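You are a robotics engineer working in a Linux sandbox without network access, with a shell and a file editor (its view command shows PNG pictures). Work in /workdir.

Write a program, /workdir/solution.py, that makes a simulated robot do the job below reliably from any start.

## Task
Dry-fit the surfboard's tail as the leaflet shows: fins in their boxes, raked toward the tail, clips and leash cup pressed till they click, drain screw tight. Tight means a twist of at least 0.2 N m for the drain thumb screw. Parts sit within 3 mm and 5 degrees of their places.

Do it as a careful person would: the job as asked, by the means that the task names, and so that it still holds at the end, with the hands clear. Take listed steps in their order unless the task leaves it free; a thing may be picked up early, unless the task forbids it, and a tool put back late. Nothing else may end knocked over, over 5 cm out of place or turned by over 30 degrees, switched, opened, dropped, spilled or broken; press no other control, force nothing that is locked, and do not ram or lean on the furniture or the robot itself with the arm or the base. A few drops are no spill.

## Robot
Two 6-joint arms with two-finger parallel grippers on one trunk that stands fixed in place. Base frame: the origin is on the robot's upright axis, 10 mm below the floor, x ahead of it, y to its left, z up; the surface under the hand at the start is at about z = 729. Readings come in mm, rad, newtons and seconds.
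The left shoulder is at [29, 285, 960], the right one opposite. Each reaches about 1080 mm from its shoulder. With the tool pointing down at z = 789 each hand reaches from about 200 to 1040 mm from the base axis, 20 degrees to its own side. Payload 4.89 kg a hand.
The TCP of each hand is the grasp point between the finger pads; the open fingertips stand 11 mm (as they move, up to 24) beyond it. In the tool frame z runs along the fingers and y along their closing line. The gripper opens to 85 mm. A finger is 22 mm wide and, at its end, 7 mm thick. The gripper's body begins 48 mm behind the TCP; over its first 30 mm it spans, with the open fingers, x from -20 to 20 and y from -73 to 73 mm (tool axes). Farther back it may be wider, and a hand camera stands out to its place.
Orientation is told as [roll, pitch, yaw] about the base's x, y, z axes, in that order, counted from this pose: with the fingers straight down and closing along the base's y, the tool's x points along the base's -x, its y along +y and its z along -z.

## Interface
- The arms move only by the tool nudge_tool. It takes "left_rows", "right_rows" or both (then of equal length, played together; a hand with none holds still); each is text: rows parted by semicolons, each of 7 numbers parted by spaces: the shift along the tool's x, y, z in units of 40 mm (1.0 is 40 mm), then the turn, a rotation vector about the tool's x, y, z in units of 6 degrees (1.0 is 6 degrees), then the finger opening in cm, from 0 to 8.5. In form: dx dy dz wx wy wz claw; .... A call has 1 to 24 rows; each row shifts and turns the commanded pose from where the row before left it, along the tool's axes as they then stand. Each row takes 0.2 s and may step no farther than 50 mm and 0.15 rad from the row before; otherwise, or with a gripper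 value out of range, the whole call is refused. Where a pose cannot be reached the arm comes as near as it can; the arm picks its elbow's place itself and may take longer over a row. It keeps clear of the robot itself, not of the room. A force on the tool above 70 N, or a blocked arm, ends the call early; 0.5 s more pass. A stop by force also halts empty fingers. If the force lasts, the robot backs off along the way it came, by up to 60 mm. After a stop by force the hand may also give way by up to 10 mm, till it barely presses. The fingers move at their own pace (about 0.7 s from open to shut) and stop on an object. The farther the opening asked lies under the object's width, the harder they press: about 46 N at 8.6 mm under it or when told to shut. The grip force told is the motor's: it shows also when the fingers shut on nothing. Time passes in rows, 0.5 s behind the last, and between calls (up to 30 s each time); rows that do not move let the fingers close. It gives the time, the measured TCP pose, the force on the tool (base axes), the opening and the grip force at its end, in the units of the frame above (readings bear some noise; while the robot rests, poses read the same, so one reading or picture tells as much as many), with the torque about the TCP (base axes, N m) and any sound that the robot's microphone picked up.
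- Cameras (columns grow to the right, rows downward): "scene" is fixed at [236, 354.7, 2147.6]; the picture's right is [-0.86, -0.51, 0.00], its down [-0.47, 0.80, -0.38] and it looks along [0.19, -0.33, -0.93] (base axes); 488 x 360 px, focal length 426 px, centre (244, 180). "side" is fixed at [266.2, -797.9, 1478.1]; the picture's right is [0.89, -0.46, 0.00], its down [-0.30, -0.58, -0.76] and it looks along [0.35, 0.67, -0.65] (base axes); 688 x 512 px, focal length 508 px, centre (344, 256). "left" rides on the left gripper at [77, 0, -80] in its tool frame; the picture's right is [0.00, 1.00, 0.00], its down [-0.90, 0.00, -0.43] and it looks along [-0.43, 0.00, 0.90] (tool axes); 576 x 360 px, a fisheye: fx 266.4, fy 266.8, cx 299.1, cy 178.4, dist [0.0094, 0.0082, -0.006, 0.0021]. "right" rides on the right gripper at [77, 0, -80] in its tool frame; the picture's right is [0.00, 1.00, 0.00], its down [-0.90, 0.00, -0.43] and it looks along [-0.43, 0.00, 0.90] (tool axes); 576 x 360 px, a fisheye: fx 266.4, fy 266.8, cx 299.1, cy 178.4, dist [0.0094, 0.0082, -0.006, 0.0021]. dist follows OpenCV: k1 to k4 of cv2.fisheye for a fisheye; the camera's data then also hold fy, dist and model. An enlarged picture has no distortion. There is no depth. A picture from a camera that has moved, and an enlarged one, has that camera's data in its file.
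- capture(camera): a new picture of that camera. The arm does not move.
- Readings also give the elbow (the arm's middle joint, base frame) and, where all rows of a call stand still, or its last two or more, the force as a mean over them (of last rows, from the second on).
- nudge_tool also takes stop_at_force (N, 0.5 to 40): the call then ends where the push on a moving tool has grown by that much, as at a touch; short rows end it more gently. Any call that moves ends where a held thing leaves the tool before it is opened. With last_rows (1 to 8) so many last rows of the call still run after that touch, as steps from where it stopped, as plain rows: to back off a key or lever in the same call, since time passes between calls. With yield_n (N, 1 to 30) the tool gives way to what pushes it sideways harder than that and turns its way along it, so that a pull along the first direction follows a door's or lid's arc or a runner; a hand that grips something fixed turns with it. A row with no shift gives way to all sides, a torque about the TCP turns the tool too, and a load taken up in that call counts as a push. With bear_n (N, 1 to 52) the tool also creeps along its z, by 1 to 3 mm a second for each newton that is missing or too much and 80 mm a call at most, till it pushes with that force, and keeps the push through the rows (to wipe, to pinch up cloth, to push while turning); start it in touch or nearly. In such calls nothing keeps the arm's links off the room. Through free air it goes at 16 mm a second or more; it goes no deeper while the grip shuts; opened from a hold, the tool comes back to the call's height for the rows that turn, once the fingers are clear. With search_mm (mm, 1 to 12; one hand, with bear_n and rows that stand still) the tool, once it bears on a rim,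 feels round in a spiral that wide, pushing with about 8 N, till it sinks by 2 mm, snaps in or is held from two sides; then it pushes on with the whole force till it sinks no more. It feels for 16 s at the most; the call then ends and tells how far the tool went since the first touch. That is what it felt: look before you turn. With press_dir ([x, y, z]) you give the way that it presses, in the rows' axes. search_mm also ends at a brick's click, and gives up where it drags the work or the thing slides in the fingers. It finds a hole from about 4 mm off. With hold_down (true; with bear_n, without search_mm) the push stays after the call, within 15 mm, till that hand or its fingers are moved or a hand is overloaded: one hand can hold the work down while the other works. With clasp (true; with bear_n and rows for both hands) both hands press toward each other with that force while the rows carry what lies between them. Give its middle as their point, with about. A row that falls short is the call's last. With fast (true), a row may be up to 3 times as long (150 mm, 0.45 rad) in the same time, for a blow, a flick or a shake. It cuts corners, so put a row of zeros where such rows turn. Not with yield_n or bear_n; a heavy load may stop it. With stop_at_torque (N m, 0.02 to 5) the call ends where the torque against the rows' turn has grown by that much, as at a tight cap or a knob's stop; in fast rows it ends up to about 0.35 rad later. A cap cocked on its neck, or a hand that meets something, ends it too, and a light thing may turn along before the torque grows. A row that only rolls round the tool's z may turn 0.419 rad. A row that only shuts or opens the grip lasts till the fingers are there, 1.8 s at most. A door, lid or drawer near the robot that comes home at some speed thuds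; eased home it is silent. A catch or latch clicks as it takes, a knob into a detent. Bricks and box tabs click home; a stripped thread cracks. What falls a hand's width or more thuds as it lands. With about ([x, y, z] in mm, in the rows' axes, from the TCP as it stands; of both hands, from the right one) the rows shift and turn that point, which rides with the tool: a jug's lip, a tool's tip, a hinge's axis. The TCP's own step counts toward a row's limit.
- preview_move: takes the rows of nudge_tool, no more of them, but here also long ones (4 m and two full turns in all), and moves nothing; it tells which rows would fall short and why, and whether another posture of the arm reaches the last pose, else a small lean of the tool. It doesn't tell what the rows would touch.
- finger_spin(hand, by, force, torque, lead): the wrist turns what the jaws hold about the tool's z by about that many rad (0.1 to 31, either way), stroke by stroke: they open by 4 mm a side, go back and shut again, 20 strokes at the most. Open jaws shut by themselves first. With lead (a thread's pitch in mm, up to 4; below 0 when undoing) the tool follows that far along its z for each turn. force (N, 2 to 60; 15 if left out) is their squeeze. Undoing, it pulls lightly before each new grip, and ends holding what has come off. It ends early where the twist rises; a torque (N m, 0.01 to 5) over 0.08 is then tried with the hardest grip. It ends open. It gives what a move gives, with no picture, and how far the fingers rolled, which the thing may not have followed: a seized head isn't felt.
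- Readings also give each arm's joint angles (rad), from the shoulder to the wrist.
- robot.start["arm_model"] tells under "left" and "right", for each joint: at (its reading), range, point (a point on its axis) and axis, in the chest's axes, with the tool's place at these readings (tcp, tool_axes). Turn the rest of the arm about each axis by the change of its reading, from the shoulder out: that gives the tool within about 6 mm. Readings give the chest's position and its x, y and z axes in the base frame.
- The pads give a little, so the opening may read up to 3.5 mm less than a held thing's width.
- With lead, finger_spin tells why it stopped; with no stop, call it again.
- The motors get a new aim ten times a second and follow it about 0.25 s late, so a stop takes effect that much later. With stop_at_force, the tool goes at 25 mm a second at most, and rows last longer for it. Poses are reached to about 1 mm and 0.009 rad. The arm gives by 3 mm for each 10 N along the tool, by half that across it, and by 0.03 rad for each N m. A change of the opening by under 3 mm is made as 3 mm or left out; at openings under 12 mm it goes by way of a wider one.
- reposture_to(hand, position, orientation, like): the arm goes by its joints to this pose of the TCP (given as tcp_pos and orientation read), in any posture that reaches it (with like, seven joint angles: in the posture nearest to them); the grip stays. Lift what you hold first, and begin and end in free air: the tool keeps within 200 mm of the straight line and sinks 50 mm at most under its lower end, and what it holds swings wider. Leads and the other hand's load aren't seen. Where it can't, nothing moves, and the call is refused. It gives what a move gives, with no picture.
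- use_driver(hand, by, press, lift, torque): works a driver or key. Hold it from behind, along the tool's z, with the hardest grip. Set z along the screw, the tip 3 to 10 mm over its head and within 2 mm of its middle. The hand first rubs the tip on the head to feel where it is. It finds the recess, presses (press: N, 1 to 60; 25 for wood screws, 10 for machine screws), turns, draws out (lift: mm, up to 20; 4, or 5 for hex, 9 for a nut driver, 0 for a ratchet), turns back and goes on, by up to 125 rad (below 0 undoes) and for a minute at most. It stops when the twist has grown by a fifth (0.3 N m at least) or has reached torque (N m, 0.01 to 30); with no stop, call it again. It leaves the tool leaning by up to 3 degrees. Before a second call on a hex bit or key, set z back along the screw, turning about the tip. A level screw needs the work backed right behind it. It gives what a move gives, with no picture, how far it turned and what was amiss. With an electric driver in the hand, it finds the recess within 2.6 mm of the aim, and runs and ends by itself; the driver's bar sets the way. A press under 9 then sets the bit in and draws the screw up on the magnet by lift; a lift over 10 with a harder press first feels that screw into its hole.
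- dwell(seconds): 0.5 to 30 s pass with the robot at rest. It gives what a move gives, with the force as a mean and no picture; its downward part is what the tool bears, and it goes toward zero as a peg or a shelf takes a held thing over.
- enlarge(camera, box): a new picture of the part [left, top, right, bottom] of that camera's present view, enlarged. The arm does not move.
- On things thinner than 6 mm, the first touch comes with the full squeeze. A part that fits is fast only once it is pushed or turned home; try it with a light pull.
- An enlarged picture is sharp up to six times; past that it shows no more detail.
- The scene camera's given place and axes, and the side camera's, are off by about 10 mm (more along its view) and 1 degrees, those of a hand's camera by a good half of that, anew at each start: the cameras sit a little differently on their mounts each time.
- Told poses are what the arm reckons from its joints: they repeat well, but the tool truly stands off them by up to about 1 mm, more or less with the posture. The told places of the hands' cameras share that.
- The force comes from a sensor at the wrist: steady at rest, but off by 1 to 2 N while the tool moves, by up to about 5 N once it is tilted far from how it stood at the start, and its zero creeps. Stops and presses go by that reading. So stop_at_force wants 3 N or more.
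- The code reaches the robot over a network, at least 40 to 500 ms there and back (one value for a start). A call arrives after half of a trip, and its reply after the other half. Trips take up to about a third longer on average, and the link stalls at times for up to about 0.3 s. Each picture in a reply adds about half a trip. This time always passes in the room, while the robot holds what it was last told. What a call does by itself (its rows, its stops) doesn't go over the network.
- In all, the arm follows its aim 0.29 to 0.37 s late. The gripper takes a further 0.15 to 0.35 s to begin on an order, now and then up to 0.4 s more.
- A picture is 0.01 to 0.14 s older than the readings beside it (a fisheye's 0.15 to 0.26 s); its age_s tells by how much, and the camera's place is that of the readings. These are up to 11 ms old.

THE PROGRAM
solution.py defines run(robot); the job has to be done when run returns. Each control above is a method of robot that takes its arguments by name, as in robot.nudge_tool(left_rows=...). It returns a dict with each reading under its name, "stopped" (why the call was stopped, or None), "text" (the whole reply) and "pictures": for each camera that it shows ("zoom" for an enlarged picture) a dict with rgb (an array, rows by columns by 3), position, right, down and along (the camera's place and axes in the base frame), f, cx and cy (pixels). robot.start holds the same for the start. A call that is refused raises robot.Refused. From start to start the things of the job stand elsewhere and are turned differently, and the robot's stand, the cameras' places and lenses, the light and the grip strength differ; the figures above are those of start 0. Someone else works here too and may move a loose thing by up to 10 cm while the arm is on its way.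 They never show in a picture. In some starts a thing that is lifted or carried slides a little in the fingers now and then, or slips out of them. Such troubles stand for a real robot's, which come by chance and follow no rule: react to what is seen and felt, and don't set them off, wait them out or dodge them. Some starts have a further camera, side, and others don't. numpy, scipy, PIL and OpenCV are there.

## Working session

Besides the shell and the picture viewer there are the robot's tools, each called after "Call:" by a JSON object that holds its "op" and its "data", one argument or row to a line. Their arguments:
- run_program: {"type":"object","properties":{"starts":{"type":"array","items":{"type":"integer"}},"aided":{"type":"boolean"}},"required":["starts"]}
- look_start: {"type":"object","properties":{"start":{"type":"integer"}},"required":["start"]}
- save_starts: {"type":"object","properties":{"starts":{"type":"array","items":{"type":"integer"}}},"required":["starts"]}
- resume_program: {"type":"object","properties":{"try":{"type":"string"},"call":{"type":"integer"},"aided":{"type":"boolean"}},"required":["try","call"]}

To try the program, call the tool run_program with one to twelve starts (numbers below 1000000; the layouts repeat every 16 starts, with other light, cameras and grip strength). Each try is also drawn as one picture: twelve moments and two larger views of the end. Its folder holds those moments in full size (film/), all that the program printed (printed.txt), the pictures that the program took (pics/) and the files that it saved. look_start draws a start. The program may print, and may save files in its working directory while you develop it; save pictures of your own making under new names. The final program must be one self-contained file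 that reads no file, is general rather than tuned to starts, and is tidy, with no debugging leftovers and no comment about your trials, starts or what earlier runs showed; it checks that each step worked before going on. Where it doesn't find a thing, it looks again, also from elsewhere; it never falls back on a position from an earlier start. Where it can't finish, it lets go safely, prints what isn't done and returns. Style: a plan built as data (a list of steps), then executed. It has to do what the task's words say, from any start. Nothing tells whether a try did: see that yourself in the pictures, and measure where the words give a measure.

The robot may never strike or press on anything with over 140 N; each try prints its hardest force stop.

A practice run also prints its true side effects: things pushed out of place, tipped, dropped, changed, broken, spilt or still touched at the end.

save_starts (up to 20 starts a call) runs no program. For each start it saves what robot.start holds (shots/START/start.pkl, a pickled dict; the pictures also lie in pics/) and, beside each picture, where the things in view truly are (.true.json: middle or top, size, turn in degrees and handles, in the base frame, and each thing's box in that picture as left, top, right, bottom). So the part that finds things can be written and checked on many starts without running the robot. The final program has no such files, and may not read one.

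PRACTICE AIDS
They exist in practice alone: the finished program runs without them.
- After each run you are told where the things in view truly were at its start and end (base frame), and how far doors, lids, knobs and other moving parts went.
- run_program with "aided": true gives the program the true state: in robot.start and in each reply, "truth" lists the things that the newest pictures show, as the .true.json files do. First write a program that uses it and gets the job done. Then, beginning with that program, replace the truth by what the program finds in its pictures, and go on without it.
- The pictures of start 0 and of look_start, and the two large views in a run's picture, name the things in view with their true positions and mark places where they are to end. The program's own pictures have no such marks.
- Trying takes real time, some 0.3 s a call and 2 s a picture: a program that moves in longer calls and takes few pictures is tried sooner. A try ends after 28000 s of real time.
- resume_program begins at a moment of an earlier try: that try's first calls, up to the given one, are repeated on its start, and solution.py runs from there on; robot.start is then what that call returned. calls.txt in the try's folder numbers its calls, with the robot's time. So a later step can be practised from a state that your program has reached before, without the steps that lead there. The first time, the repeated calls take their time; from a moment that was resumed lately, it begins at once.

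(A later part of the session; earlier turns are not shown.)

```bash
cd /workdir && cat src/f_grasps.py && sed -n 1,380p src/g_job.py
```

```text
# ------------------------------------------------------------------ grasps
# A grasp is the tool's pose in the frame of the part that it holds.

BITE = 10.0                     # how far the fingertips reach down a part's sides
PITCHES = (0, 0.17, -0.17, 0.35, -0.35, 0.52, -0.52)


def hold_at(x, z, pitch, turn=0.0, roll=0.0):
    """A grasp with the fingertips at x, z; without turn the camera is on the part's +x side."""
    return pose(turn=turn * UP) @ tool((x, 0, z), np.pi, pitch, roll) @ shift(z=-TIP)


def turns_of(kind):
    return np.arange(0, 2 * np.pi, np.pi / 4 if kind.name in UNKEYED else np.pi)


def between_pads(kind, grasp):
    """Where the part begins and ends along the closing line."""
    x, y, z = apply(inv(grasp), kind.points).T
    y = y[(abs(x) < 13) & (z < TIP + 1)]
    return (y.min(), y.max()) if len(y) else (0.0, 0.0)


def opening_for(kind, grasp):
    return min(85, np.ptp(between_pads(kind, grasp)) + (8 if kind.blade is None else 20))


def reach_in(kind, grasp):
    """How far a held part can go into its seat before the fingers would land."""
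    return min(kind.depth, lowest(grasp, opening_for(kind, grasp) - 8) - 2)


def fitting_holds(kind):
    """The grasps with which a part can be put into its seat, the best first."""
    if kind.blade is not None:
        x, z = 0.62 * kind.blade[0, 0] + 0.38 * kind.blade[-1, 0], 0.835 * kind.depth + 0.165 * kind.high[2]
        return [hold_at(x, z, pitch) for pitch in (-0.22, -0.35, -0.52)]
    return [hold_at(0, kind.high[2] - BITE + 8 * abs(np.sin(pitch)), pitch, turn)
            for pitch in PITCHES for turn in turns_of(kind)]


def tip_holds(kind):
    """Grasps near a fin's tip, which leave its root free for the other hand."""
    x, _, z = kind.blade[kind.blade[:, 2].argmax()] + (34, 0, -38)
    return [hold_at(x, z + higher, pitch) for pitch in (1.05, 0.87, 0.7, 0.52) for higher in (0, 6, 12)]


def pressing_holds(kind):
    """Tool poses whose lowest edge of the fingertips lies on the middle of the part's top."""
    return [hold_at(0, kind.high[2], pitch, turn) @ shift(x=11 * np.sign(pitch))
            for pitch in PITCHES for turn in turns_of(kind)]


def face_holds(kind):
    """Grasps by a fin's faces, all around its blade."""
    for edge, slant, way in itertools.product(kind.rim()[4::7], (0, 0.5, -0.5), (0, np.pi)):
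        x, _, z = edge[:3] - 16 * edge[6:9]
        yield hold_at(x, z, slant - np.arctan2(edge[6], edge[8])) @ pose(turn=way * UP)


def fin_holds(kind):
    """Grasps on a fallen fin, by its faces or across the toe of its tab, each with a figure for how poorly it holds."""
    yield from ((grasp, 0) for grasp in face_holds(kind))
    toe = shift(kind.body.high[0] - 8.5, 0, kind.depth / 2)
    for face, pitch, way in itertools.product(kind.faces[1:], (0, 0.15, -0.2, -0.4, -0.6), (0, np.pi)):
        yield toe @ pose(turn=face) @ hold_at(0, 0, pitch) @ pose((11, 0, 0), way * UP), 10 + 10 * abs(pitch)


def body_holds(part):
    """Grasps from above on a part as it lies, each with a figure for how poorly it holds."""
    body = part.kind.body
    spins = np.arange(-1, 3) * np.pi / 8 if body.round else (0,)
    for spin, face, turn in itertools.product(spins, part.kind.faces, np.arange(4) * np.pi / 2):
        frame = pose((body.low + body.high) / 2, spin * UP) @ pose(turn=face) @ pose(turn=turn * UP)
        length, width, height = abs(frame[:3, :3].T) @ (body.high - body.low)
        if tilt_of(part.pose @ frame) > 0.8 or width > 75:
            continue
        reach, places = min(height / 2, 12), int(max(0, length / 2 - 10) / 15)
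        depths = 1 + (abs(frame[2, 2]) > 0.9) if body.round else 3      # a round part squirts from a shallow hold
        for place, pitch, roll, shallow in itertools.product(
                range(-places, places + 1), (0, 0.4, -0.4, 0.78, -0.78, 1.05, -1.05), (0, 0.15, -0.15, 0.3, -0.3),
                range(depths)):
            grasp = frame @ hold_at(15 * place, height / 2 - reach, pitch, roll=roll)
            yield grasp @ shift(z=reach * (0.3 - 0.4 * shallow)), abs(place) + 2 * shallow ** 2 * (1 + 10 * abs(roll))


def lifting_holds(part):
    """The grasps of either sort around which the hand fits; first those that right the part most, and are handiest."""
    kind, holds = part.kind, []
    for grasp, flaw in body_holds(part) if kind.blade is None else fin_holds(kind):
        grasp = grasp @ shift(y=np.mean(between_pads(kind, grasp)))
        palm = hand_blocks(np.ptp(between_pads(kind, grasp)))[4:]
        if (part.pose @ grasp)[2, 2] < -0.4 and distances(apply(inv(grasp), kind.points), palm).min() > 1:
            holds.append((stance(kind, grasp)[0], awkwardness(part.pose @ grasp) + flaw, grasp))
    return [grasp for *_, grasp in sorted(holds, key=lambda hold: hold[:2])]


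def dragging_touches(part, way):
    """Tool poses with the shut fingertips on a part's top: on its middle, then nearer to the side that is to lead."""
    points = part.points
    centre, lead = points.mean(0), points[(points @ way).argmax()]
    for share in (0, 0.35, 0.7):
        spot = (centre + share * (lead - centre))[:2]
        apart = np.linalg.norm(points[:, :2] - spot, axis=1)
        top = np.r_[spot, points[apart < max(9, apart.min() + 1), 2].max()]
        yield from sorted((tool(top, yaw, pitch) @ shift(11 * np.sign(pitch), 0, -TIP)
                           for yaw in np.arange(-6, 6) * np.pi / 6 for pitch in (0, 0.4, -0.4, 0.8, -0.8, 1.1, -1.1)),
                          key=awkwardness)


def clears_floor(part, grasp):
    """Whether the hand comes from above and stays over the part's lowest point."""
    T = part.pose @ grasp
    return T[2, 2] < -0.4 and lowest(T, opening_for(part.kind, grasp)) > part.points[:, 2].min()


def righting_holds(part, rank):
    """Those of the lifting holds that lead to a face of better rank."""
    return [grasp for grasp in lifting_holds(part) if stance(part.kind, grasp)[0] < rank and clears_floor(part, grasp)]


def stance(kind, grasp):
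    """The rank of the best face on which a part that is held so can be set down, and the tool's pose for that."""
    square = pose(turn=kind.body.round * np.arctan2(grasp[0, 1], grasp[1, 1]) * UP) @ grasp
    for rank, face in enumerate(kind.faces):
        T = kind.resting(face) @ square
        steep = 0.45 if rank or kind.name in HOSTS else 0.93 if kind.body.round else 0.8    # a narrow foot tips easily
        if T[2, 2] < -steep and abs(T[2, 1]) < 0.5 and lowest(T, opening_for(kind, grasp)) > 0:
            return rank, T
    T = kind.resting(swing(grasp[:3, 2], -UP)) @ grasp
    return len(FACES), shift(z=max(0, -lowest(T, opening_for(kind, grasp)))) @ T


def awkwardness(T):
    """How far a tool pose is from hanging straight down with the camera toward the robot."""
    _, _, _, *lean, yaw = split(T)
    return 8 * np.hypot(*lean) + 30 * abs(T[2, 1]) + 2 * max(0, -T[2, 0]) + (yaw + 0.6) ** 2 / 5


# ----------------------------------------------------------------- the job

BOARD_VIEWS = (     # for calibrating a hand's camera: x and y on the board, camera distance, yaw and slant
    (0, 0, 330, 0.0, (0, 0)), (0, 0, 280, -1.57, (0, 0.4)), (0, 0, 260, 1.2, (0.2, 0.2)),
    (0, 0, 260, 0.0, (0.6, 0)), (0, 0, 220, -1.3, (0.5, 0)), (0, 0, 260, -1.57, (0, -0.5)),
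    (110, 130, 200, 0.0, (0, 0)), (110, -130, 200, 0.0, (0, 0)), (-90, 0, 200, 0.0, (0, 0)),
)
MEETING_PLACES = [(x, y, height) for height in (50, 110, 170, 230)      # where both hands reach well
                  for x, y in ((700, -150), (700, -50), (640, -150), (640, 0))]
SEAT_VIEWS = ((0, 0, 60), (0, 48, 24), (0, -48, 24), (30, 0, 40), (-30, 0, 40),
              (0, 0, 80), (0, 30, 50), (0, -30, 50), (25, 0, 90))
SEAT_TRIES = ((0, 0), (0, 0), (-0.7, 0), (0, 0.6), (0, -0.6), (0.7, 0), (-1.3, 0), (1.3, 0))


class Job:
    """The left arm fits every part; the right arm brings it those that lie out of its reach."""

    def __init__(self, robot):
        self.robot = robot
        self.arms = [Arm(robot, hand) for hand in HANDS]
        self.fitter, self.helper = self.arms
        self.bench = None
        self.misses = []        # tool poses at which a part could not be taken
        self.loosened = None    # a box or collar that no longer looks as if it were home

    def other(self, arm):
        return self.helper if arm is self.fitter else self.fitter

    # ---- getting about

    def free(self, arm, T, opening, cloud, load=None, room=0.0, aslant=False):
        """Whether the arm can stand at T and rise from there, clear of the cloud; aslant, it backs out first."""
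        way = [T @ shift(z=-back) for back in range(0, 1 + 60 * aslant, 20)]
        return (min(arm.slack(T), arm.slack(shift(z=15) @ way[-1])) > 4
                and all(self.bench.room(arm, stop, opening, cloud, load) > room
                        for stop in way + [shift(z=z) @ way[-1] for z in (25, 50, 80)]))

    def park(self, arm):
        place = tool((400, 680 * SIDE[arm.hand], 1120))
        if gap(arm.aim, place)[0] > 50:
            self.travel(arm, place, alone=False)

    def leg(self, arm, ends, cloud):
        """The lowest way from over one pose to over another that leaves room, and how much room it lacks."""
        load, opening = arm.part and (arm.part.kind, arm.grasp), max(arm.width, arm.opening)
        heights, least = [T[2, 3] for T in ends], np.inf
        for height in np.arange(min(heights), max(heights) + 260, 20):
            over = [arm.drawn_in(shift(z=max(0, height - T[2, 3])) @ T) for T in ends]
            poses = [arm.drawn_in(T) for T in over[:1] + between(*over, 38)]
            lack = max(0, *(15 - self.bench.room(arm, T, opening, cloud, load) for T in poses))
            lack += 100 * (min(map(arm.slack, poses)) < 0)
            if lack < least:
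                way, least = [poses[0], *poses, poses[-1]], lack
            if not lack:
                break
        return way, least

    def travel(self, arm, target, alone=True):
        """Go to target; alone, the other arm first gets out of the way.

        A part is carried low and away from the table's edges.
        """
        other, bench = self.other(arm), self.bench
        if alone:
            self.park(other)
        if bench is None:
            return arm.move(target, rest=4)
        cloud, routes = np.vstack([bench.cloud(arm.part), other.cloud(other.pose, other.width)]), []
        for lane in [[], *(bench.lanes(arm.aim, target) if arm.part else ())]:
            stops = [arm.aim, *lane, target]
            ways, lacks = zip(*(self.leg(arm, ends, cloud) for ends in zip(stops, stops[1:])))
            way = sum(ways, [])
            routes.append((max(lacks), bench.exposure(way), way))
        note('ROUTES', ' '.join('%.0f/%.0f/%.0f' % (r[0], r[1] / 1000, max(T[2, 3] for T in r[2]) - TIP - bench.board[2, 3]) for r in routes)) if len(routes) > 1 else 0  #DBG
        arm.move(*min(routes, key=lambda route: route[:2])[2], target, rest=1)

    # ---- looking

    def calibrate(self):
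        """Find the board, the kit's scale and where the hands' cameras truly sit."""
        board, _ = sight_board(self.fitter.first_shot, upright((700, 250, 800), 0), 1.0)
        first = board = upright(board[:3, 3], yaw_of(board))
        scale = start = 1.0
        for arm, spread in ((self.fitter, (30, 30, 30, 0.003, 0.003, 0.05, 0.05)),
                            (self.helper, (0.7, 0.7, 0.7, 0.002, 0.002, 0.002, 0.0005))):
            sights = []
            for x, y, *view in BOARD_VIEWS:
                self.travel(arm, arm.viewpoint(apply(board, (x, y, 0)), *view))
                shot = arm.shoot()
                seen, share = sight_board(shot, board, scale)
                if share > WELL_SEEN:
                    sights.append((shot, seen))
                    arm.mount, board, scale = solve_mount(sights, first, start, spread)
            if len(sights) < 2:
                raise Setback("the board was not found")
            self.bench = self.bench or Bench(board, scale)
            first, start = board, scale

    def look_down(self, point, distance, slant=(0.0, 0.0)):
        """Point the nearer hand's camera at the point; returns that arm."""
        arm = min(self.arms, key=lambda arm: np.linalg.norm(arm.base - point))
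        arm.opening, cloud = 85, self.bench.cloud()
        views = (arm.viewpoint(point, distance + more, 0.0, slant - toward * self.bench.board[:2, 1])
                 for toward in (0, 0.3, 0.6, 1.0, 1.5) for more in range(0, 300, 30))
        view = next((T for T in views if self.free(arm, T, 85, cloud, room=30)), None)
        if view is None:
            raise Setback("there is no room to look")
        self.travel(arm, view)
        return arm

    def survey(self, focus):
        """Look over the table, from focus outward, till every part has been seen well."""
        bench, visited = self.bench, []
        points = lookouts = bench.lookouts(focus)
        while points and (bench.missing() or not visited):
            visited.append(points[0])
            bench.take_stock(self.look_down(points[0], 370).shoot(screen=bench.screen()), points[0])
            doubts = [np.r_[part.middle[:2], bench.table] for part in bench.loose() if 0 < part.score <= WELL_SEEN]
            points = [point for point in doubts + lookouts if np.linalg.norm(visited - point, axis=1).min() > 40]
        bench.note_rail()

    def take_stock(self):
        self.survey(apply(self.bench.board, (-350, 100, 0)))
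        unseen = [name for name in STOCK if not any(part.score for part in self.bench.loose(name))]
        if unseen:
            raise Setback(f"no {unseen[0]} was found")
        self.bench.note_table()

    def examine(self, guesses, first, place):
        """Look from two more sides at what the first shot seems to show; returns its pose and score."""
        bench, best, shots = self.bench, guesses[0], [first]
        across = unit(max(best.pose[:2, 2], best.pose[:2, 1] / 2, key=np.linalg.norm))
        for slant in (0.55, -0.55):
            arm = self.look_down(best.middle, 200 + best.kind.high[0], slant * across)
            shots.append(arm.shoot(padded(best.points, 25), bench.cloud()))
        return best.kind.triangulate(shots, [guess.pose for guess in guesses[:8]], bench.likenesses(best, place),
                                     lambda T: bench.is_new(Part(best.kind, T)))

    def seek(self, part, place):
        """Find a part that has fallen on its way to place and may lie any way up."""
        bench, tried = self.bench, []
        for point, slant in bench.search_views(part.middle):
            first = self.look_down(point, 370 + 60 * slant.any(), slant).shoot(screen=bench.screen())
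            guesses = bench.guesses(first, point, part.kind)
            fresh = (guess for guess in guesses if guess.score > max(
                (old.score + 0.1 for old in tried if old.distance([guess.middle]) < 15), default=0.25))
            for best in itertools.islice(fresh, 3):
                tried.append(best)
                alike = [guess for guess in guesses if best.distance([guess.middle]) < 15]
                T, score = self.examine(alike, first, place)
                note('SEEK', best.kind.name, '%.2f' % score, T is not None and six(T), '%.2f' % best.score)  #DBG
                if score > 0.5 + (part.kind.blade is None) * min(0.15, 0.07 + part.distance([best.middle]) / 1000):
                    bench.note_found(part, T, place)
                    bench.take_stock(first, point)
                    return
        part.searches += 1
        bench.finds.clear()

    def look_for(self, kind, place=None):
        """Look for the parts of that kind that have gone missing, where there are any."""
        bench = self.bench
        for lost in [part for part in bench.loose(kind.name) if not part.score and not part.fallen][:1]:
            self.survey(lost.middle)
            for part in bench.loose(kind.name) if place else ():
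                # What seems to be right where it was missed lies there some other way up.
                if part.score <= WELL_SEEN or gap(part.pose, lost.pose)[0] < 6:
                    part.write_off()
        for part in bench.loose(kind.name) if place else ():
            # One that is not found may lie against another of its kind, and show once that one is taken.
            if not part.score and part.searches < (1 if any(twin.score for twin in bench.loose(kind.name)) else 3):
                self.seek(part, place)

    def vantage(self, arm, part, over):
        """The pose over a part or, where the board would hide the part from there, one beside it."""
        screen, cloud = self.bench.screen(), self.bench.cloud()
        beside = (shift(*aside * (direction + UP / 2)) @ over for aside in (50, 100) for direction in COMPASS)
        views = itertools.chain([over], (T for T in beside if self.free(arm, T, arm.opening, cloud, room=10)))
        return next((T for T in views if arm.would_show(T, part.points, screen) > 0.4), over)

    def look_at(self, arm, part, least=0.55):
        """Measure a resting part from where the arm is; at least that share of its edges has to agree."""
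        shot = part.kind.filtered(arm.shoot(padded(part.points, 10), self.bench.screen()))
        T, share = best_fit(part.kind.measure([shot], nudge @ part.pose, nudge @ shift(*part.middle), LEVEL, reaches)
                            for reaches in ((6, 3, 1.5, 0.8), (1.5, 1, 0.8)) for nudge in NUDGES)
        note('LOOK %.2f' % share, six(inv(part.pose) @ T))  #DBG
        if share < least:
            part.score = 0
            raise Setback(f"the {part.kind.name} is not where it was")
        part.pose = T

    def side_shot(self, arm, part, axis, alone=True):
        """A picture of the part, taken as nearly along the level axis as there is room; or None."""
        other, points = self.other(arm), part.points[::3]
        screen = np.vstack([self.bench.cloud(part), other.cloud(other.pose, other.width)])
        axis = unit(axis * (1, 1, 0)) * np.sign(axis @ (points[0] - arm.base))
        ways = [apply(pose(turn=-turn * SIDE[arm.hand] * UP), axis) for turn in (0, 0.4, -0.4, 0.7)]
        views = [arm.viewpoint(part.middle, distance, np.arctan2(way[1], way[0]), slant * way[:2])
                 for distance in (230, 280, 340) for slant in (1.5, 1.0, 0.7, -0.7) for way in ways]
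        views = [T for T in views if self.free(arm, T, 85, np.vstack([screen, points]), room=25)]
        if not views:
            return None
        arm.opening = 85
        self.travel(arm, max(views, key=lambda T: min(0.9, round(arm.would_show(T, points, screen), 1))), alone)
        return arm.shoot(padded(points, 15 + part.kind.high[0] * (other.doubts > 0)), self.bench.cloud(part),
                         hand_at(other.pose, other.width))

    def gauge(self):
        """The helper looks from the side at how the part sits in the fitter's fingers."""
        arm, part, cloud = self.fitter, self.fitter.part, self.bench.cloud(self.fitter.part)
        shows = [tool((x, y, self.bench.table + height + 60), -np.pi / 2) for x, y, height in MEETING_PLACES]
        if not any(distance < 60 and angle < 0.7 for distance, angle in (gap(arm.pose, T) for T in shows)):
            roomy = (T for T in shows if self.free(arm, T, 40, cloud, (part.kind, arm.grasp), 30))
            self.travel(arm, next(roomy, shows[-1]))
        part.pose = arm.held
        shot = self.side_shot(self.helper, part, arm.pose[:3, 1], alone=False)
        seen, score = part.kind.slid(shot, part.pose, arm.pads) if shot else (None, 0.0)
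        note('GAUGE %.2f' % score, seen is not None and six(inv(arm.pads) @ seen @ inv(part.pose) @ arm.pads))  #DBG
        if score < 0.4:
            raise Setback(f"the {part.kind.name} is not seen in the fingers")
        arm.grasp = arm.grasp @ inv(planar(inv(arm.pose) @ seen @ arm.grasp))
        if part.kind.name in RAIL_FEET:
            self.look_in_hand(play=4)

    def look_in_hand(self, sunk=-1.0, play=1):
        """Measure the held part with the fitter's own camera; returns whether that can be relied on.

        play tells by how many millimetres its place along the fingers is unsure.
        """
        arm, kind = self.fitter, self.fitter.part.kind
        shot = arm.shoot(apply(arm.held, arm.held_edges[:, :3] + 6 * arm.held_edges[:, 6:9]))
        if kind.blade is None:
            spread, searches = (1.5, 1, play, 0.01, 0.04, 0.015), np.geomspace(1.5 * np.arange(1, play + 1), 0.4, 4).T
        else:
            spread, searches = (1, 1, 0.5, 0.003, 0.003, 0.003), [(4, 2.5, 1.2, 0.6)]
        T, share = best_fit(kind.measure([kind.filtered(shot)], arm.held, arm.pads, spread, reaches, sunk)
                            for reaches in searches)
        if kind.name in HOSTS and share < 0.85:
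            other, score = kind.slid(shot, arm.held, arm.pads)
            T, share = (other, score) if score > share + 0.1 else (T, share)
        note('HAND %.2f' % share, six(inv(arm.pads) @ T @ inv(arm.held) @ arm.pads))  #DBG
        # Of the other parts this camera sees too little to tell one slide from another.
        if share < 0.45 or kind.name not in HOSTS and not arm.doubts and gap(T, arm.held)[0] > 2.5 * play:
            return False
        arm.grasp = inv(T) @ arm.pose
        return True

    # ---- taking and passing on

    def close_on(self, arm, part, target, flat=False):
        """Bring the open fingers around a part and grip it; for a flat one they go down to what it lies on."""
        start, opening = arm.aim, arm.opening
        if arm.feel(target @ shift(z=15 * flat), force=4 if flat else 6) and not flat:
            arm.move(start, step=10)
            raise Setback(f"the fingers met something on their way to the {part.kind.name}")
        width = np.ptp(between_pads(part.kind, inv(part.pose) @ target))
        if flat:
            arm.move(arm.pose @ shift(z=tip_at(opening) - tip_at(width) - 0.5))
        grasp = inv(part.pose) @ arm.aim
        arm.grip(0)
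        if arm.width < 1 or abs(arm.width - width) > 8:
            arm.grip(opening)
            arm.move(start, step=10)
            raise Setback(f"the fingers did not close on the {part.kind.name}")
        arm.part, arm.grasp, arm.doubts = part, grasp, 0

    def let_go(self, arm):
        part, part.pose = arm.part, arm.held
        arm.grip(arm.width + (8 if part.kind.blade is None else 16))
        arm.part, arm.doubts = None, 0
        return part

    def pick(self, part, arm, grasp, opening, aslant):
        arm.opening, out = opening, -(part.pose @ grasp)[:3, 2] if aslant else UP
        self.misses.append(part.pose @ grasp)
        over = arm.drawn_in(shift(*60 * out) @ part.pose @ grasp)
        if part.kind.blade is None:
            self.travel(arm, self.vantage(arm, part, over))
            self.look_at(arm, part)
        if part.kind.blade is not None or gap(arm.aim, over)[0] > 5:
            self.travel(arm, over)
        target = part.pose @ grasp
        back = shift(*20 * unit(out - (out @ target[:3, 1]) * target[:3, 1]))
        arm.move(arm.drawn_in(back @ target), step=20)
        try:
            self.close_on(arm, part, target, flat=part.kind.blade is not None and abs(grasp[1, 1]) < 0.5)
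        except Setback:
            part.score = 0
            raise
        self.misses.pop()
        self.bench.finds.clear()
        arm.move(arm.drawn_in(shift(*15 * out) @ arm.aim), step=5)
        part.pose = arm.held
        if aslant or self.bench.overhangs(part.points):
            self.draw_out(arm)

    def draw_out(self, arm):
        """Bring the held part out from under what hangs over it, by the shortest level shift that is free."""
        bench, part = self.bench, arm.part
        cloud = bench.cloud(part)
        for length, direction in itertools.product(range(10, 160, 10), COMPASS):
            shifts = np.arange(10, length + 1, 10)[:, None] * direction
            poses = [shift(*way) @ arm.aim for way in shifts]
            if (not bench.overhangs(part.points + shifts[-1]) and all(part.distance(cloud - way) > 0 for way in shifts)
                    and all(bench.room(arm, T, arm.width, cloud) > 0 for T in poses)
                    and self.free(arm, poses[-1], arm.width, cloud)):
                note('OUT', shifts[-1].round())  #DBG
                arm.move(poses[-1], step=10)
                return

    def draw_fin(self, fins):
        """The helper draws from the rack the first of the fins for which its fingers have room."""
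        arm, bench, kind = self.helper, self.bench, fins[0].kind
        self.look_for(bench.kit["rack"])
        rack, = bench.at_hand("rack")
        arm.opening = 85
        self.travel(arm, arm.viewpoint(apply(rack.pose, (40, 0, 0)), 370, -1.0))
        self.look_at(arm, rack, 0.55 if all(twin.score for twin in bench.loose(kind.name)) else 0.2)
        bench.fill_rack()
        bench.note_leans(arm.shoot(padded(np.vstack([part.points for part in bench.racked.values()]), 25)))
        # At the arm's full stretch, the closing fingers tip a fin toward it by its play in the slot.
        for room, fin, grasp, opening in itertools.product((0, -3, -6), fins, tip_holds(kind), (48, 34, 24)):
            leaning = arm.leant(fin.pose, grasp, 0.3)
            arm.opening = min(85, opening + 2 * gap(leaning @ grasp, fin.pose @ grasp)[0])
            if (tilt_of(leaning) < max(0.13, tilt_of(fin.pose) + 0.01)
                    and self.free(arm, leaning @ grasp, arm.opening, bench.cloud(fin), room=room)):
                break
        else:
            raise Setback(f"the {kind.name} cannot be reached")
        self.travel(arm, arm.drawn_in(leaning @ shift(z=70) @ grasp))
        fin.pose = leaning
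        try:
            self.close_on(arm, fin, leaning @ grasp)
        except Setback:
            if fin.fallen:          # missed twice: it is no longer in its slot
                bench.unrack(fin)
                fin.write_off()
            fin.fallen = True
            raise
        bench.unrack(fin)
        arm.move(leaning @ shift(z=20) @ grasp, step=5)

    def meeting(self, kind, giver, hold, grasps, cloud, room=3.0):
        """Where and with which grasp a part that the giver holds so can be taken over; or None.

        The fitter takes it with one of the grasps.  The helper only takes a fin, by its tip, to give it back.
        """
        if giver is self.fitter:
            grasps = tip_holds(kind) if kind.name in TABS else ()
        taker, opening = self.other(giver), opening_for(kind, hold)
        hand = np.vstack([hand_points(opening), hand_points(opening - 8)])
        for grasp in grasps:
            left, right = (T[:3, 2] for T in ((grasp, hold) if taker is self.fitter else (hold, grasp)))
            if (abs(left @ right) > 0.7
                    or min(distances(apply(inv(grasp) @ hold, hand), hand_blocks(30)) - HAND_MARGINS) < room):
                continue
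            for yaw, share, place in itertools.product((0, -0.3, 0.3, -0.6, 0.6), (0.8, 0.6, 0.45), MEETING_PLACES):
                level = pose(turn=swing(share * left + (1 - share) * right, -UP))
                x, y, _ = apply(level, right - left)
                T = upright(place + self.bench.table * UP, np.arctan2(x, y) + yaw) @ level
                offer, take = T @ hold, T @ grasp
                if (min(giver.slack(offer), taker.slack(take)) > 60 and max(offer[2, 2], take[2, 2]) < -0.38
                        and self.free(giver, offer, opening, cloud, (kind, hold), 20)
                        and self.free(taker, take, 30, np.vstack([cloud, giver.cloud(offer, opening)]), room=room)):
                    return T, grasp
        return None

    def hand_over(self, giver, meeting, grasp):
        taker, part = self.other(giver), giver.part
        self.travel(giver, meeting @ giver.grasp)
        part.pose, taker.opening = giver.held, 30
        self.travel(taker, part.pose @ grasp @ shift(z=-75), alone=False)
        self.close_on(taker, part, part.pose @ grasp)
        self.let_go(giver)
        giver.move(giver.aim @ shift(z=-70), step=20)

    def first_free(self, part, ways, cloud, room=0.0, aslant=False):
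        """The first of the ways (arm, grasp) to take a part for which there is room, with its opening; or None."""
        limits = ((cloud, room), (self.bench.furniture["board"], 0))
```

```bash
cd /workdir && sed -n 380,752p src/g_job.py
```

```text
        limits = ((cloud, room), (self.bench.furniture["board"], 0))
        for arm, grasp in ways:
            T = part.pose @ grasp
            gaps = (gap(T, miss) for miss in self.misses)
            if arm.slack(T) > 0 and not any(far < 8 and angle < 0.1 for far, angle in gaps):
                for opening in opening_for(part.kind, grasp) - np.array([0, 4]):
                    if all(self.free(arm, T, opening, points, None, least, aslant) for points, least in limits):
                        return arm, grasp, opening
        return None

    def set_down(self, arm, grasps=()):
        """Stand the held part on a free place, as nearly upright as the hold allows.

        It is turned so that one of the grasps can be had next, or else a hold that rights it further.
        """
        part, kind, cloud = arm.part, arm.part.kind, self.bench.cloud(arm.part)
        rank, over = stance(kind, arm.grasp)
        resting = Part(kind, over @ inv(arm.grasp))
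        onward = (list(itertools.islice(self.direct_ways(resting, grasps, cloud), len(grasps)))
                  or list(itertools.product(self.arms, righting_holds(resting, rank)[:6])))
        target = None
        for T in self.bench.resting_places(part, arm.grasp, over):
            if self.free(arm, shift(z=2) @ T, arm.width + 8, cloud):
                leads_on = all(self.first_free(Part(kind, shift(x, -x) @ T @ inv(arm.grasp)), onward, cloud)
                               for x in (5, -5))
                if leads_on or target is None:
                    target = T
                if leads_on:
                    break
        unsure = 0.8 * max(kind.high - kind.low) * (arm.doubts > 0 or target is None)
        if target is None:      # for want of room, it is eased down where it is
            target = shift(z=self.bench.table + TIP - arm.aim[2, 3]) @ arm.aim
        else:
            note('DOWN', rank, leads_on, six(target))  #DBG
            self.travel(arm, shift(z=25 + unsure) @ target)
        arm.feel(shift(z=-5) @ target, force=4)
        self.let_go(arm)
        if part.fallen or unsure:
            part.write_off()
        arm.move(arm.drawn_in(arm.aim @ shift(z=-35)), step=10)

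    def drag(self, part):
        """Draw a part that is hemmed in into the open, with the shut fingertips on its top, if there is a way."""
        cloud, ways = self.bench.cloud(part), self.bench.ways_out(part)
        holds = list(itertools.product(self.arms, lifting_holds(part)[:10]))
        freeing = (way for way in ways[:60]
                   if self.first_free(Part(part.kind, shift(*way - 10 * unit(way)) @ part.pose), holds, cloud))
        way = next(itertools.chain(freeing, (way for way in ways[:1] if np.linalg.norm(way) > 15)), None)
        if way is None:
            return False
        for T, arm in itertools.product(dragging_touches(part, way), self.arms):
            if all(self.free(arm, shift(*share * way + 3 * UP) @ T, 0, cloud, aslant=True) for share in (0, 0.5, 1)):
                break
        else:
            return False
        arm.opening, arm.clicked = 0, False
        self.travel(arm, arm.drawn_in(shift(z=3) @ T @ shift(z=-60)))
        part.write_off()
        if arm.feel(shift(z=3) @ T, force=4) or arm.feel(shift(z=-12) @ T, force=4):
            arm.bear(7)
            arm.play(between(arm.aim, shift(*way) @ arm.aim, 4))
        arm.move(*(arm.drawn_in(shift(z=6) @ arm.aim @ shift(z=-back)) for back in (0, 60)), step=10)
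        return True

    def direct_ways(self, part, grasps, cloud):
        """Ways (arm, grasp) to take a part that give the fitter one of the grasps, at once or by hand-overs."""
        kind = part.kind
        overhead = 12 * (kind.name in RAIL_FEET)        # a hidden shank is best judged from over its head
        for grasp in sorted(grasps, key=lambda T: awkwardness(part.pose @ T) + overhead * abs(T[2, 0] - 0.34)):
            if clears_floor(part, grasp):
                yield self.fitter, grasp
        for arm, hold in itertools.product(self.arms[::-1], lifting_holds(part) if kind.name in PASSABLE else ()):
            if clears_floor(part, hold) and self.meeting(kind, arm, hold, grasps, cloud):
                yield arm, hold

    def take_up(self, kind, grasps):
        parts = sorted(self.bench.at_hand(kind.name), key=lambda part: np.linalg.norm(part.middle - self.fitter.base))
        racked = [part for part in parts[::-1] if part in self.bench.racked.values()]
        if parts[-1] in racked:
            return self.draw_fin(racked)
        for room, aslant in ((0, False), (0, True), (-3, False), (-6, False)):      # at a pinch it brushes past things
            for direct, part in itertools.product((True, False), parts):
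                cloud = self.bench.cloud(part)
                ways = (self.direct_ways(part, grasps, cloud) if direct else
                        ((arm, hold) for hold in lifting_holds(part) for arm in self.arms))
                way = self.first_free(part, ways, cloud, room, aslant)
                if way:
                    return self.pick(part, *way, aslant)
            if not (room or aslant) and self.drag(parts[0]):
                return None
        parts[0].write_off()
        raise Setback(f"the {kind.name} cannot be taken where it lies")

    def ready(self, place):
        """Whether the fitter holds its part so that it can be fitted at place."""
        arm, kind = self.fitter, self.fitter.part.kind

        def suits(reach, angle):
            gaps = np.array([gap(arm.grasp, grasp) for grasp in fitting_holds(kind)])
            return abs(arm.grasp[2, 1]) < 0.1 and (gaps < (reach, angle)).all(1).any()

        if arm.doubts > 1 or not suits(14, 0.22):
            return False
        if arm.doubts or kind.name in TABS or kind.name in RAIL_FEET and arm.part.fallen:
            self.gauge()
        return (suits(18, 0.4) and reach_in(kind, arm.grasp) >= (6 if kind.blade is None else kind.depth)
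                and self.seating(kind, place, arm.grasp) is not None)

    def fetch(self, kind, place):
        """Get a part of that kind into the fitter's hand, held so that it can be fitted at place."""
        grasps = [grasp for grasp in fitting_holds(kind) if self.seating(kind, place, grasp) is not None]
        for _ in range(12):
            arm = next((arm for arm in self.arms if arm.part), None)
            if arm is None:
                self.look_for(kind, place)
                if self.bench.fitted([kind.name], place):       # it has dropped into its seat
                    return
                self.take_up(kind, grasps)
            elif arm is self.fitter and self.ready(place):
                return
            else:
                passing = (kind, arm, arm.grasp, grasps, self.bench.cloud(arm.part))
                way = (kind.name in PASSABLE and arm.doubts < 2
                       and (self.meeting(*passing) or self.meeting(*passing, room=0)))
                self.hand_over(arm, *way) if way else self.set_down(arm, grasps)
        raise Setback(f"no good hold on the {kind.name} was found")

    # ---- fitting

    def seating(self, kind, place, grasp):
        """How a part that is held so is best turned in its seat's frame to be fitted, or None."""
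        arm, mouth = self.fitter, self.bench.seat(kind, place)[0]
        cloud, down = self.bench.cloud(*self.bench.loose(kind.name)), shift(z=-reach_in(kind, grasp))
        turns = (0,) if kind.blade is not None else turns_of(kind)
        entries = [arm.leant(down @ mouth @ pose(turn=turn * UP), grasp, 0.14) for turn in turns]
        return next((inv(down @ mouth) @ T for T in sorted(entries, key=lambda T: awkwardness(T @ grasp))
                     if self.free(arm, T @ grasp, opening_for(kind, grasp), cloud)), None)

    def sight_seat(self, place):
        """Measure the held part and its seat with the same camera from the same pose; returns the seat's mouth."""
        arm, bench, part = self.fitter, self.bench, self.fitter.part
        kind, cloud = part.kind, bench.cloud(part)
        turn = self.seating(kind, place, arm.grasp)
        if turn is None:
            raise Setback(f"the {kind.name} cannot be fitted as it is held")
        mouth, edges = bench.seat(kind, place)
        points = apply(mouth, edges[:, :3])
        views = [arm.drawn_in(mouth @ shift(*aside) @ turn @ arm.grasp) for aside in SEAT_VIEWS]
        views = [T for T in views if self.free(arm, T, arm.width, cloud, (kind, arm.grasp), 3)] or views[:1]

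        def merit(T):
            held = T @ inv(arm.grasp)
            return (min(0.8, arm.would_show(T, points, cloud, [(held, kind.low - 1, kind.high + 1)]))
                    + round(arm.would_show(T, apply(held, arm.held_edges[:, :3]), cloud), 1) / 3)

        self.travel(arm, max(views, key=merit))
        turn = self.seating(kind, place, arm.grasp) if self.look_in_hand() else None
        if turn is None:
            raise Setback(f"the {kind.name} has shifted in the fingers")
        shot = arm.shoot(apply(mouth, edges[:, :3] + 4 * edges[:, 6:9]), cloud,
                         [(arm.held, kind.low - 1, kind.high + 1)])
        glinting = edges * np.r_[np.ones(9), 0]     # a seat's walls may also look brighter than its rim
        mouth, share = best_fit(refine([(shot, rim)], mouth @ nudge, (2, 2, 0.3, 0.002, 0.002, 0.005), (2, 1, 0.6))
                                for nudge in NUDGES for rim in (edges, glinting))
        note('SEAT %.2f' % share, six(inv(bench.seat(kind, place)[0]) @ mouth), 'lean %.2f' % tilt_of(turn))  #DBG
        if share < 0.55:
            if arm.doubts and kind.name in ("screw", *TABS):
                self.loosened = bench.fitted(HOSTS, place)
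            raise Setback(f"the seat for the {kind.name} is not clear")
        return mouth, turn

    def hover(self, frame, points):
        """Hold the part 3 mm over the frame, so that these points of it are right over their places."""
        arm = self.fitter
        above = shift(z=3) @ frame @ arm.grasp
        arm.move(arm.drawn_in(shift(z=15) @ above), step=20)
        arm.settle(above, apply(inv(arm.grasp), points), 0.3)

    def toe_in(self, frame):
        """Dip the toe of a fin's tab into its slot, slide it to the slot's end and bring the heel down."""
        arm, (toe, _, depth) = self.fitter, self.fitter.part.kind.body.high
        tipped = pose((toe, 0, 5), (0, 4.5 / toe, 0)) @ shift(-toe, 0, -5)
        self.hover(frame @ shift(-3, 0, 2) @ tipped, [(toe, 0, 0)])
        if not arm.feel(shift(*-9.5 * frame[:3, 2]) @ arm.aim, force=4, step=1):
            arm.feel(shift(*6 * frame[:3, 0]) @ arm.aim, force=4, step=0.5)
            note('TOE', six(inv(frame @ tipped) @ arm.held))  #DBG
            if not arm.feel(arm.aim @ inv(tipped @ arm.grasp) @ arm.grasp):
                arm.feel(shift(z=2 - depth) @ arm.aim, force=10)

    def insert(self, place):
        """Put the held part into its seat as far as the fingers allow, and let go."""
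        arm, part = self.fitter, self.fitter.part
        kind = part.kind
        foot = corners([(kind.solids[0].low, kind.solids[0].high * (1, 1, 0))])
        arm.clicked = False
        for offset in SEAT_TRIES:
            mouth, turn = self.sight_seat(place)
            frame, depth = mouth @ shift(*offset) @ turn, reach_in(kind, arm.grasp)
            if kind.blade is None:
                self.hover(frame, foot)
                arm.feel(shift(z=-3 - depth - 3 * (depth == kind.depth)) @ arm.aim, force=10)
            else:
                self.toe_in(frame)
            if kind.name.endswith("box"):       # caught at one end, it would have swung in the fingers
                self.look_in_hand(depth)
            elif kind.blade is None and arm.held[2, 3] > mouth[2, 3] - 4.5:
                arm.grope()
            sunk = -apply(inv(mouth) @ arm.held, foot)[:, 2].max()
            note('SUNK %.1f of %.1f' % (sunk, depth))  #DBG
            # A fin that is held leaning wedges in its slot part way, and drops home when it is let go.
            if sunk > (4 if kind.blade is None or tilt_of(turn) > 0.04 else depth - 3.5):
                break
            arm.move(shift(z=mouth[2, 3] + 10 - arm.held[2, 3]) @ arm.aim, step=4)
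            if not self.ready(place):
                raise Setback(f"the {kind.name} has swung in the fingers")
        else:
            raise Setback(f"the {kind.name} does not go into its seat")
        if kind.blade is not None:      # freed all at once, it could rock over against the side of its slot
            arm.grip(12)
        self.let_go(arm)
        part.pose, part.place = mouth @ shift(z=-kind.depth), place
        arm.rise(25 if kind.blade is None else 75)

    def hold_on(self, part, grasps, opening):
        """The handiest of the tool poses on a fitted part at which the fitter has room."""
        cloud = self.bench.cloud(part)
        top = shift(z=part.kind.high[2])
        poses = sorted((self.fitter.leant(part.pose @ top, inv(top) @ grasp, 0.2) @ inv(top) @ grasp
                        for grasp in grasps), key=awkwardness)
        target = next((T for T in poses if self.free(self.fitter, T, opening, cloud)), None)
        if target is None:
            raise Setback(f"there is no room to work on the {part.kind.name}")
        self.fitter.opening = opening
        self.travel(self.fitter, self.fitter.drawn_in(shift(z=25) @ target))
        self.fitter.grip(opening)
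        return target

    def proud(self, part):
        """How far the fitter's fingertips stand above where the top of the fitted part belongs."""
        note('PROUD %.1f' % (lowest(inv(part.pose) @ self.fitter.pose, self.fitter.width) - part.kind.high[2]))  #DBG
        return lowest(inv(part.pose) @ self.fitter.pose, self.fitter.width) - part.kind.high[2]

    def touch(self, part):
        """Set the fingertips on a part, to feel that it stands in its seat."""
        arm, kind = self.fitter, part.kind
        top = self.hold_on(part, pressing_holds(kind), 2 * kind.high[1] - 10 if kind.name in HOSTS else 0)
        if not arm.feel(shift(z=-5) @ top, force=4) or self.proud(part) > kind.depth - 1:
            part.write_off()
            raise Setback(f"the {kind.name} does not stand in its seat")

    def press(self, part, force=14):
        """Press a part home with the fingertips and check its height."""
        self.touch(part)
        self.fitter.bear(force)
        proud = self.proud(part)
        self.fitter.rise(30)
        if not -3 < proud < 1.5:
            raise Setback(f"the top of the {part.kind.name} is {proud:.1f} mm off its height")
        part.pose = shift(z=proud) @ part.pose

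    def click(self, part):
        self.press(part, 62)
        if not self.fitter.clicked:
            raise Setback(f"the {part.kind.name} did not click")

    def tighten(self, part):
        arm, kind = self.fitter, part.kind
        target = self.hold_on(part, [hold_at(0, kind.high[2] - 6, 0, turn) for turn in turns_of(kind)], 40)
        arm.feel(target)
        for _ in range(4):
            stopped = arm.call("finger_spin", hand=arm.hand, by=20, force=25, torque=0.3, lead=1.5)["stopped"]
            if stopped:
                break
        arm.aim, arm.opening = arm.pose, 40
        arm.rise(30)
        self.touch(part)
        proud = self.proud(part)
        arm.rise(30)
        if "torque" not in str(stopped) or proud > 2:
            raise Setback(f"the screw is not tight and home: {stopped}, {proud:.1f} mm proud")

    def inspect(self, fin):
        """Check from the side that a fin stands right down in its box."""
        for arm in self.arms:
            shot = self.side_shot(arm, fin, fin.pose[:3, 1])
            seen, share = fin.kind.measure([shot] if shot else [], fin.pose, fin.pose, (2, 0.3, 3, 0.01, 0.05, 0.003),
                                           (10, 5, 2.5, 1.2, 0.8), fin.kind.depth)
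            if share > 0.45:
                distance, angle = gap(seen, fin.pose)
                if seen[2, 3] - fin.pose[2, 3] < 3 and distance < 4.5 and angle < 0.06:
                    return
                fin.pose, fin.place, fin.fallen = seen, None, True
                raise Setback(f"the {fin.kind.name} does not stand right")
        fin.write_off()
        raise Setback(f"the {fin.kind.name} is not seen in its box")

    def fit(self, name, place, finish):
        if self.loosened and name not in HOSTS:
            self.empty_hands()
            self.fit(self.loosened.kind.name, place, "press")
            self.loosened = None
        if not self.bench.fitted([name], place):
            self.fetch(self.bench.kit[name], place)
        if self.fitter.part:
            self.insert(place)
        getattr(self, finish)(self.bench.fitted([name], place))

    # ---- setbacks

    def recover(self):
        """Get clear of what was met, and write off what has left the fingers."""
        for arm in self.arms:
            arm.aim = arm.pose
            for _ in range(4):
                if arm.pushed:
                    arm.play(between(arm.aim, arm.drawn_in(shift(z=15) @ arm.aim), 5))
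            if arm.part:
                arm.grip(0)
                arm.doubts += 1
                if arm.width < 1:
                    self.let_go(arm).write_off()

    def empty_hands(self):
        for arm in self.arms:
            if arm.part:
                self.set_down(arm)

    def stand_clear(self):
        self.empty_hands()
        for arm in self.arms:
            self.park(arm)

    def attempt(self, action, *details):
        """Do a step of the plan, anew after each setback; returns whether it got done."""
        for _ in range(14):
            try:
                getattr(self, action)(*details)
                return True
            except (Setback, self.robot.Refused) as trouble:
                print(f"setback: {trouble}")
                self.recover()
        return False


PLAN = [
    ("calibrate",),
    ("take_stock",),
    ("fit", "short box", "rear left", "press"),
    ("fit", "medium box", "front left", "press"),
    ("fit", "long box", "middle", "press"),
    ("fit", "medium box", "front right", "press"),
    ("fit", "short box", "rear right", "press"),
    ("fit", "collar", "drain", "press"),
    ("fit", "cup", "leash", "click"),
    ("fit", "screw", "drain", "tighten"),
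    ("fit", "keel", "middle", "inspect"),
    ("fit", "large fin", "front right", "inspect"),
    ("fit", "large fin", "front left", "inspect"),
    ("fit", "small fin", "rear right", "inspect"),
    ("fit", "small fin", "rear left", "inspect"),
    *[("fit", "clip", place, "click") for place in POCKETS],
]


def run(robot):
    job = Job(robot)
    left = list(itertools.dropwhile(lambda step: job.attempt(*step), PLAN))
    if not job.attempt("stand_clear"):
        left.append(("stand_clear",))
    for step in left:
        print("not done:", ", ".join(step))
    if not left:
        print("the tail is fitted")
```

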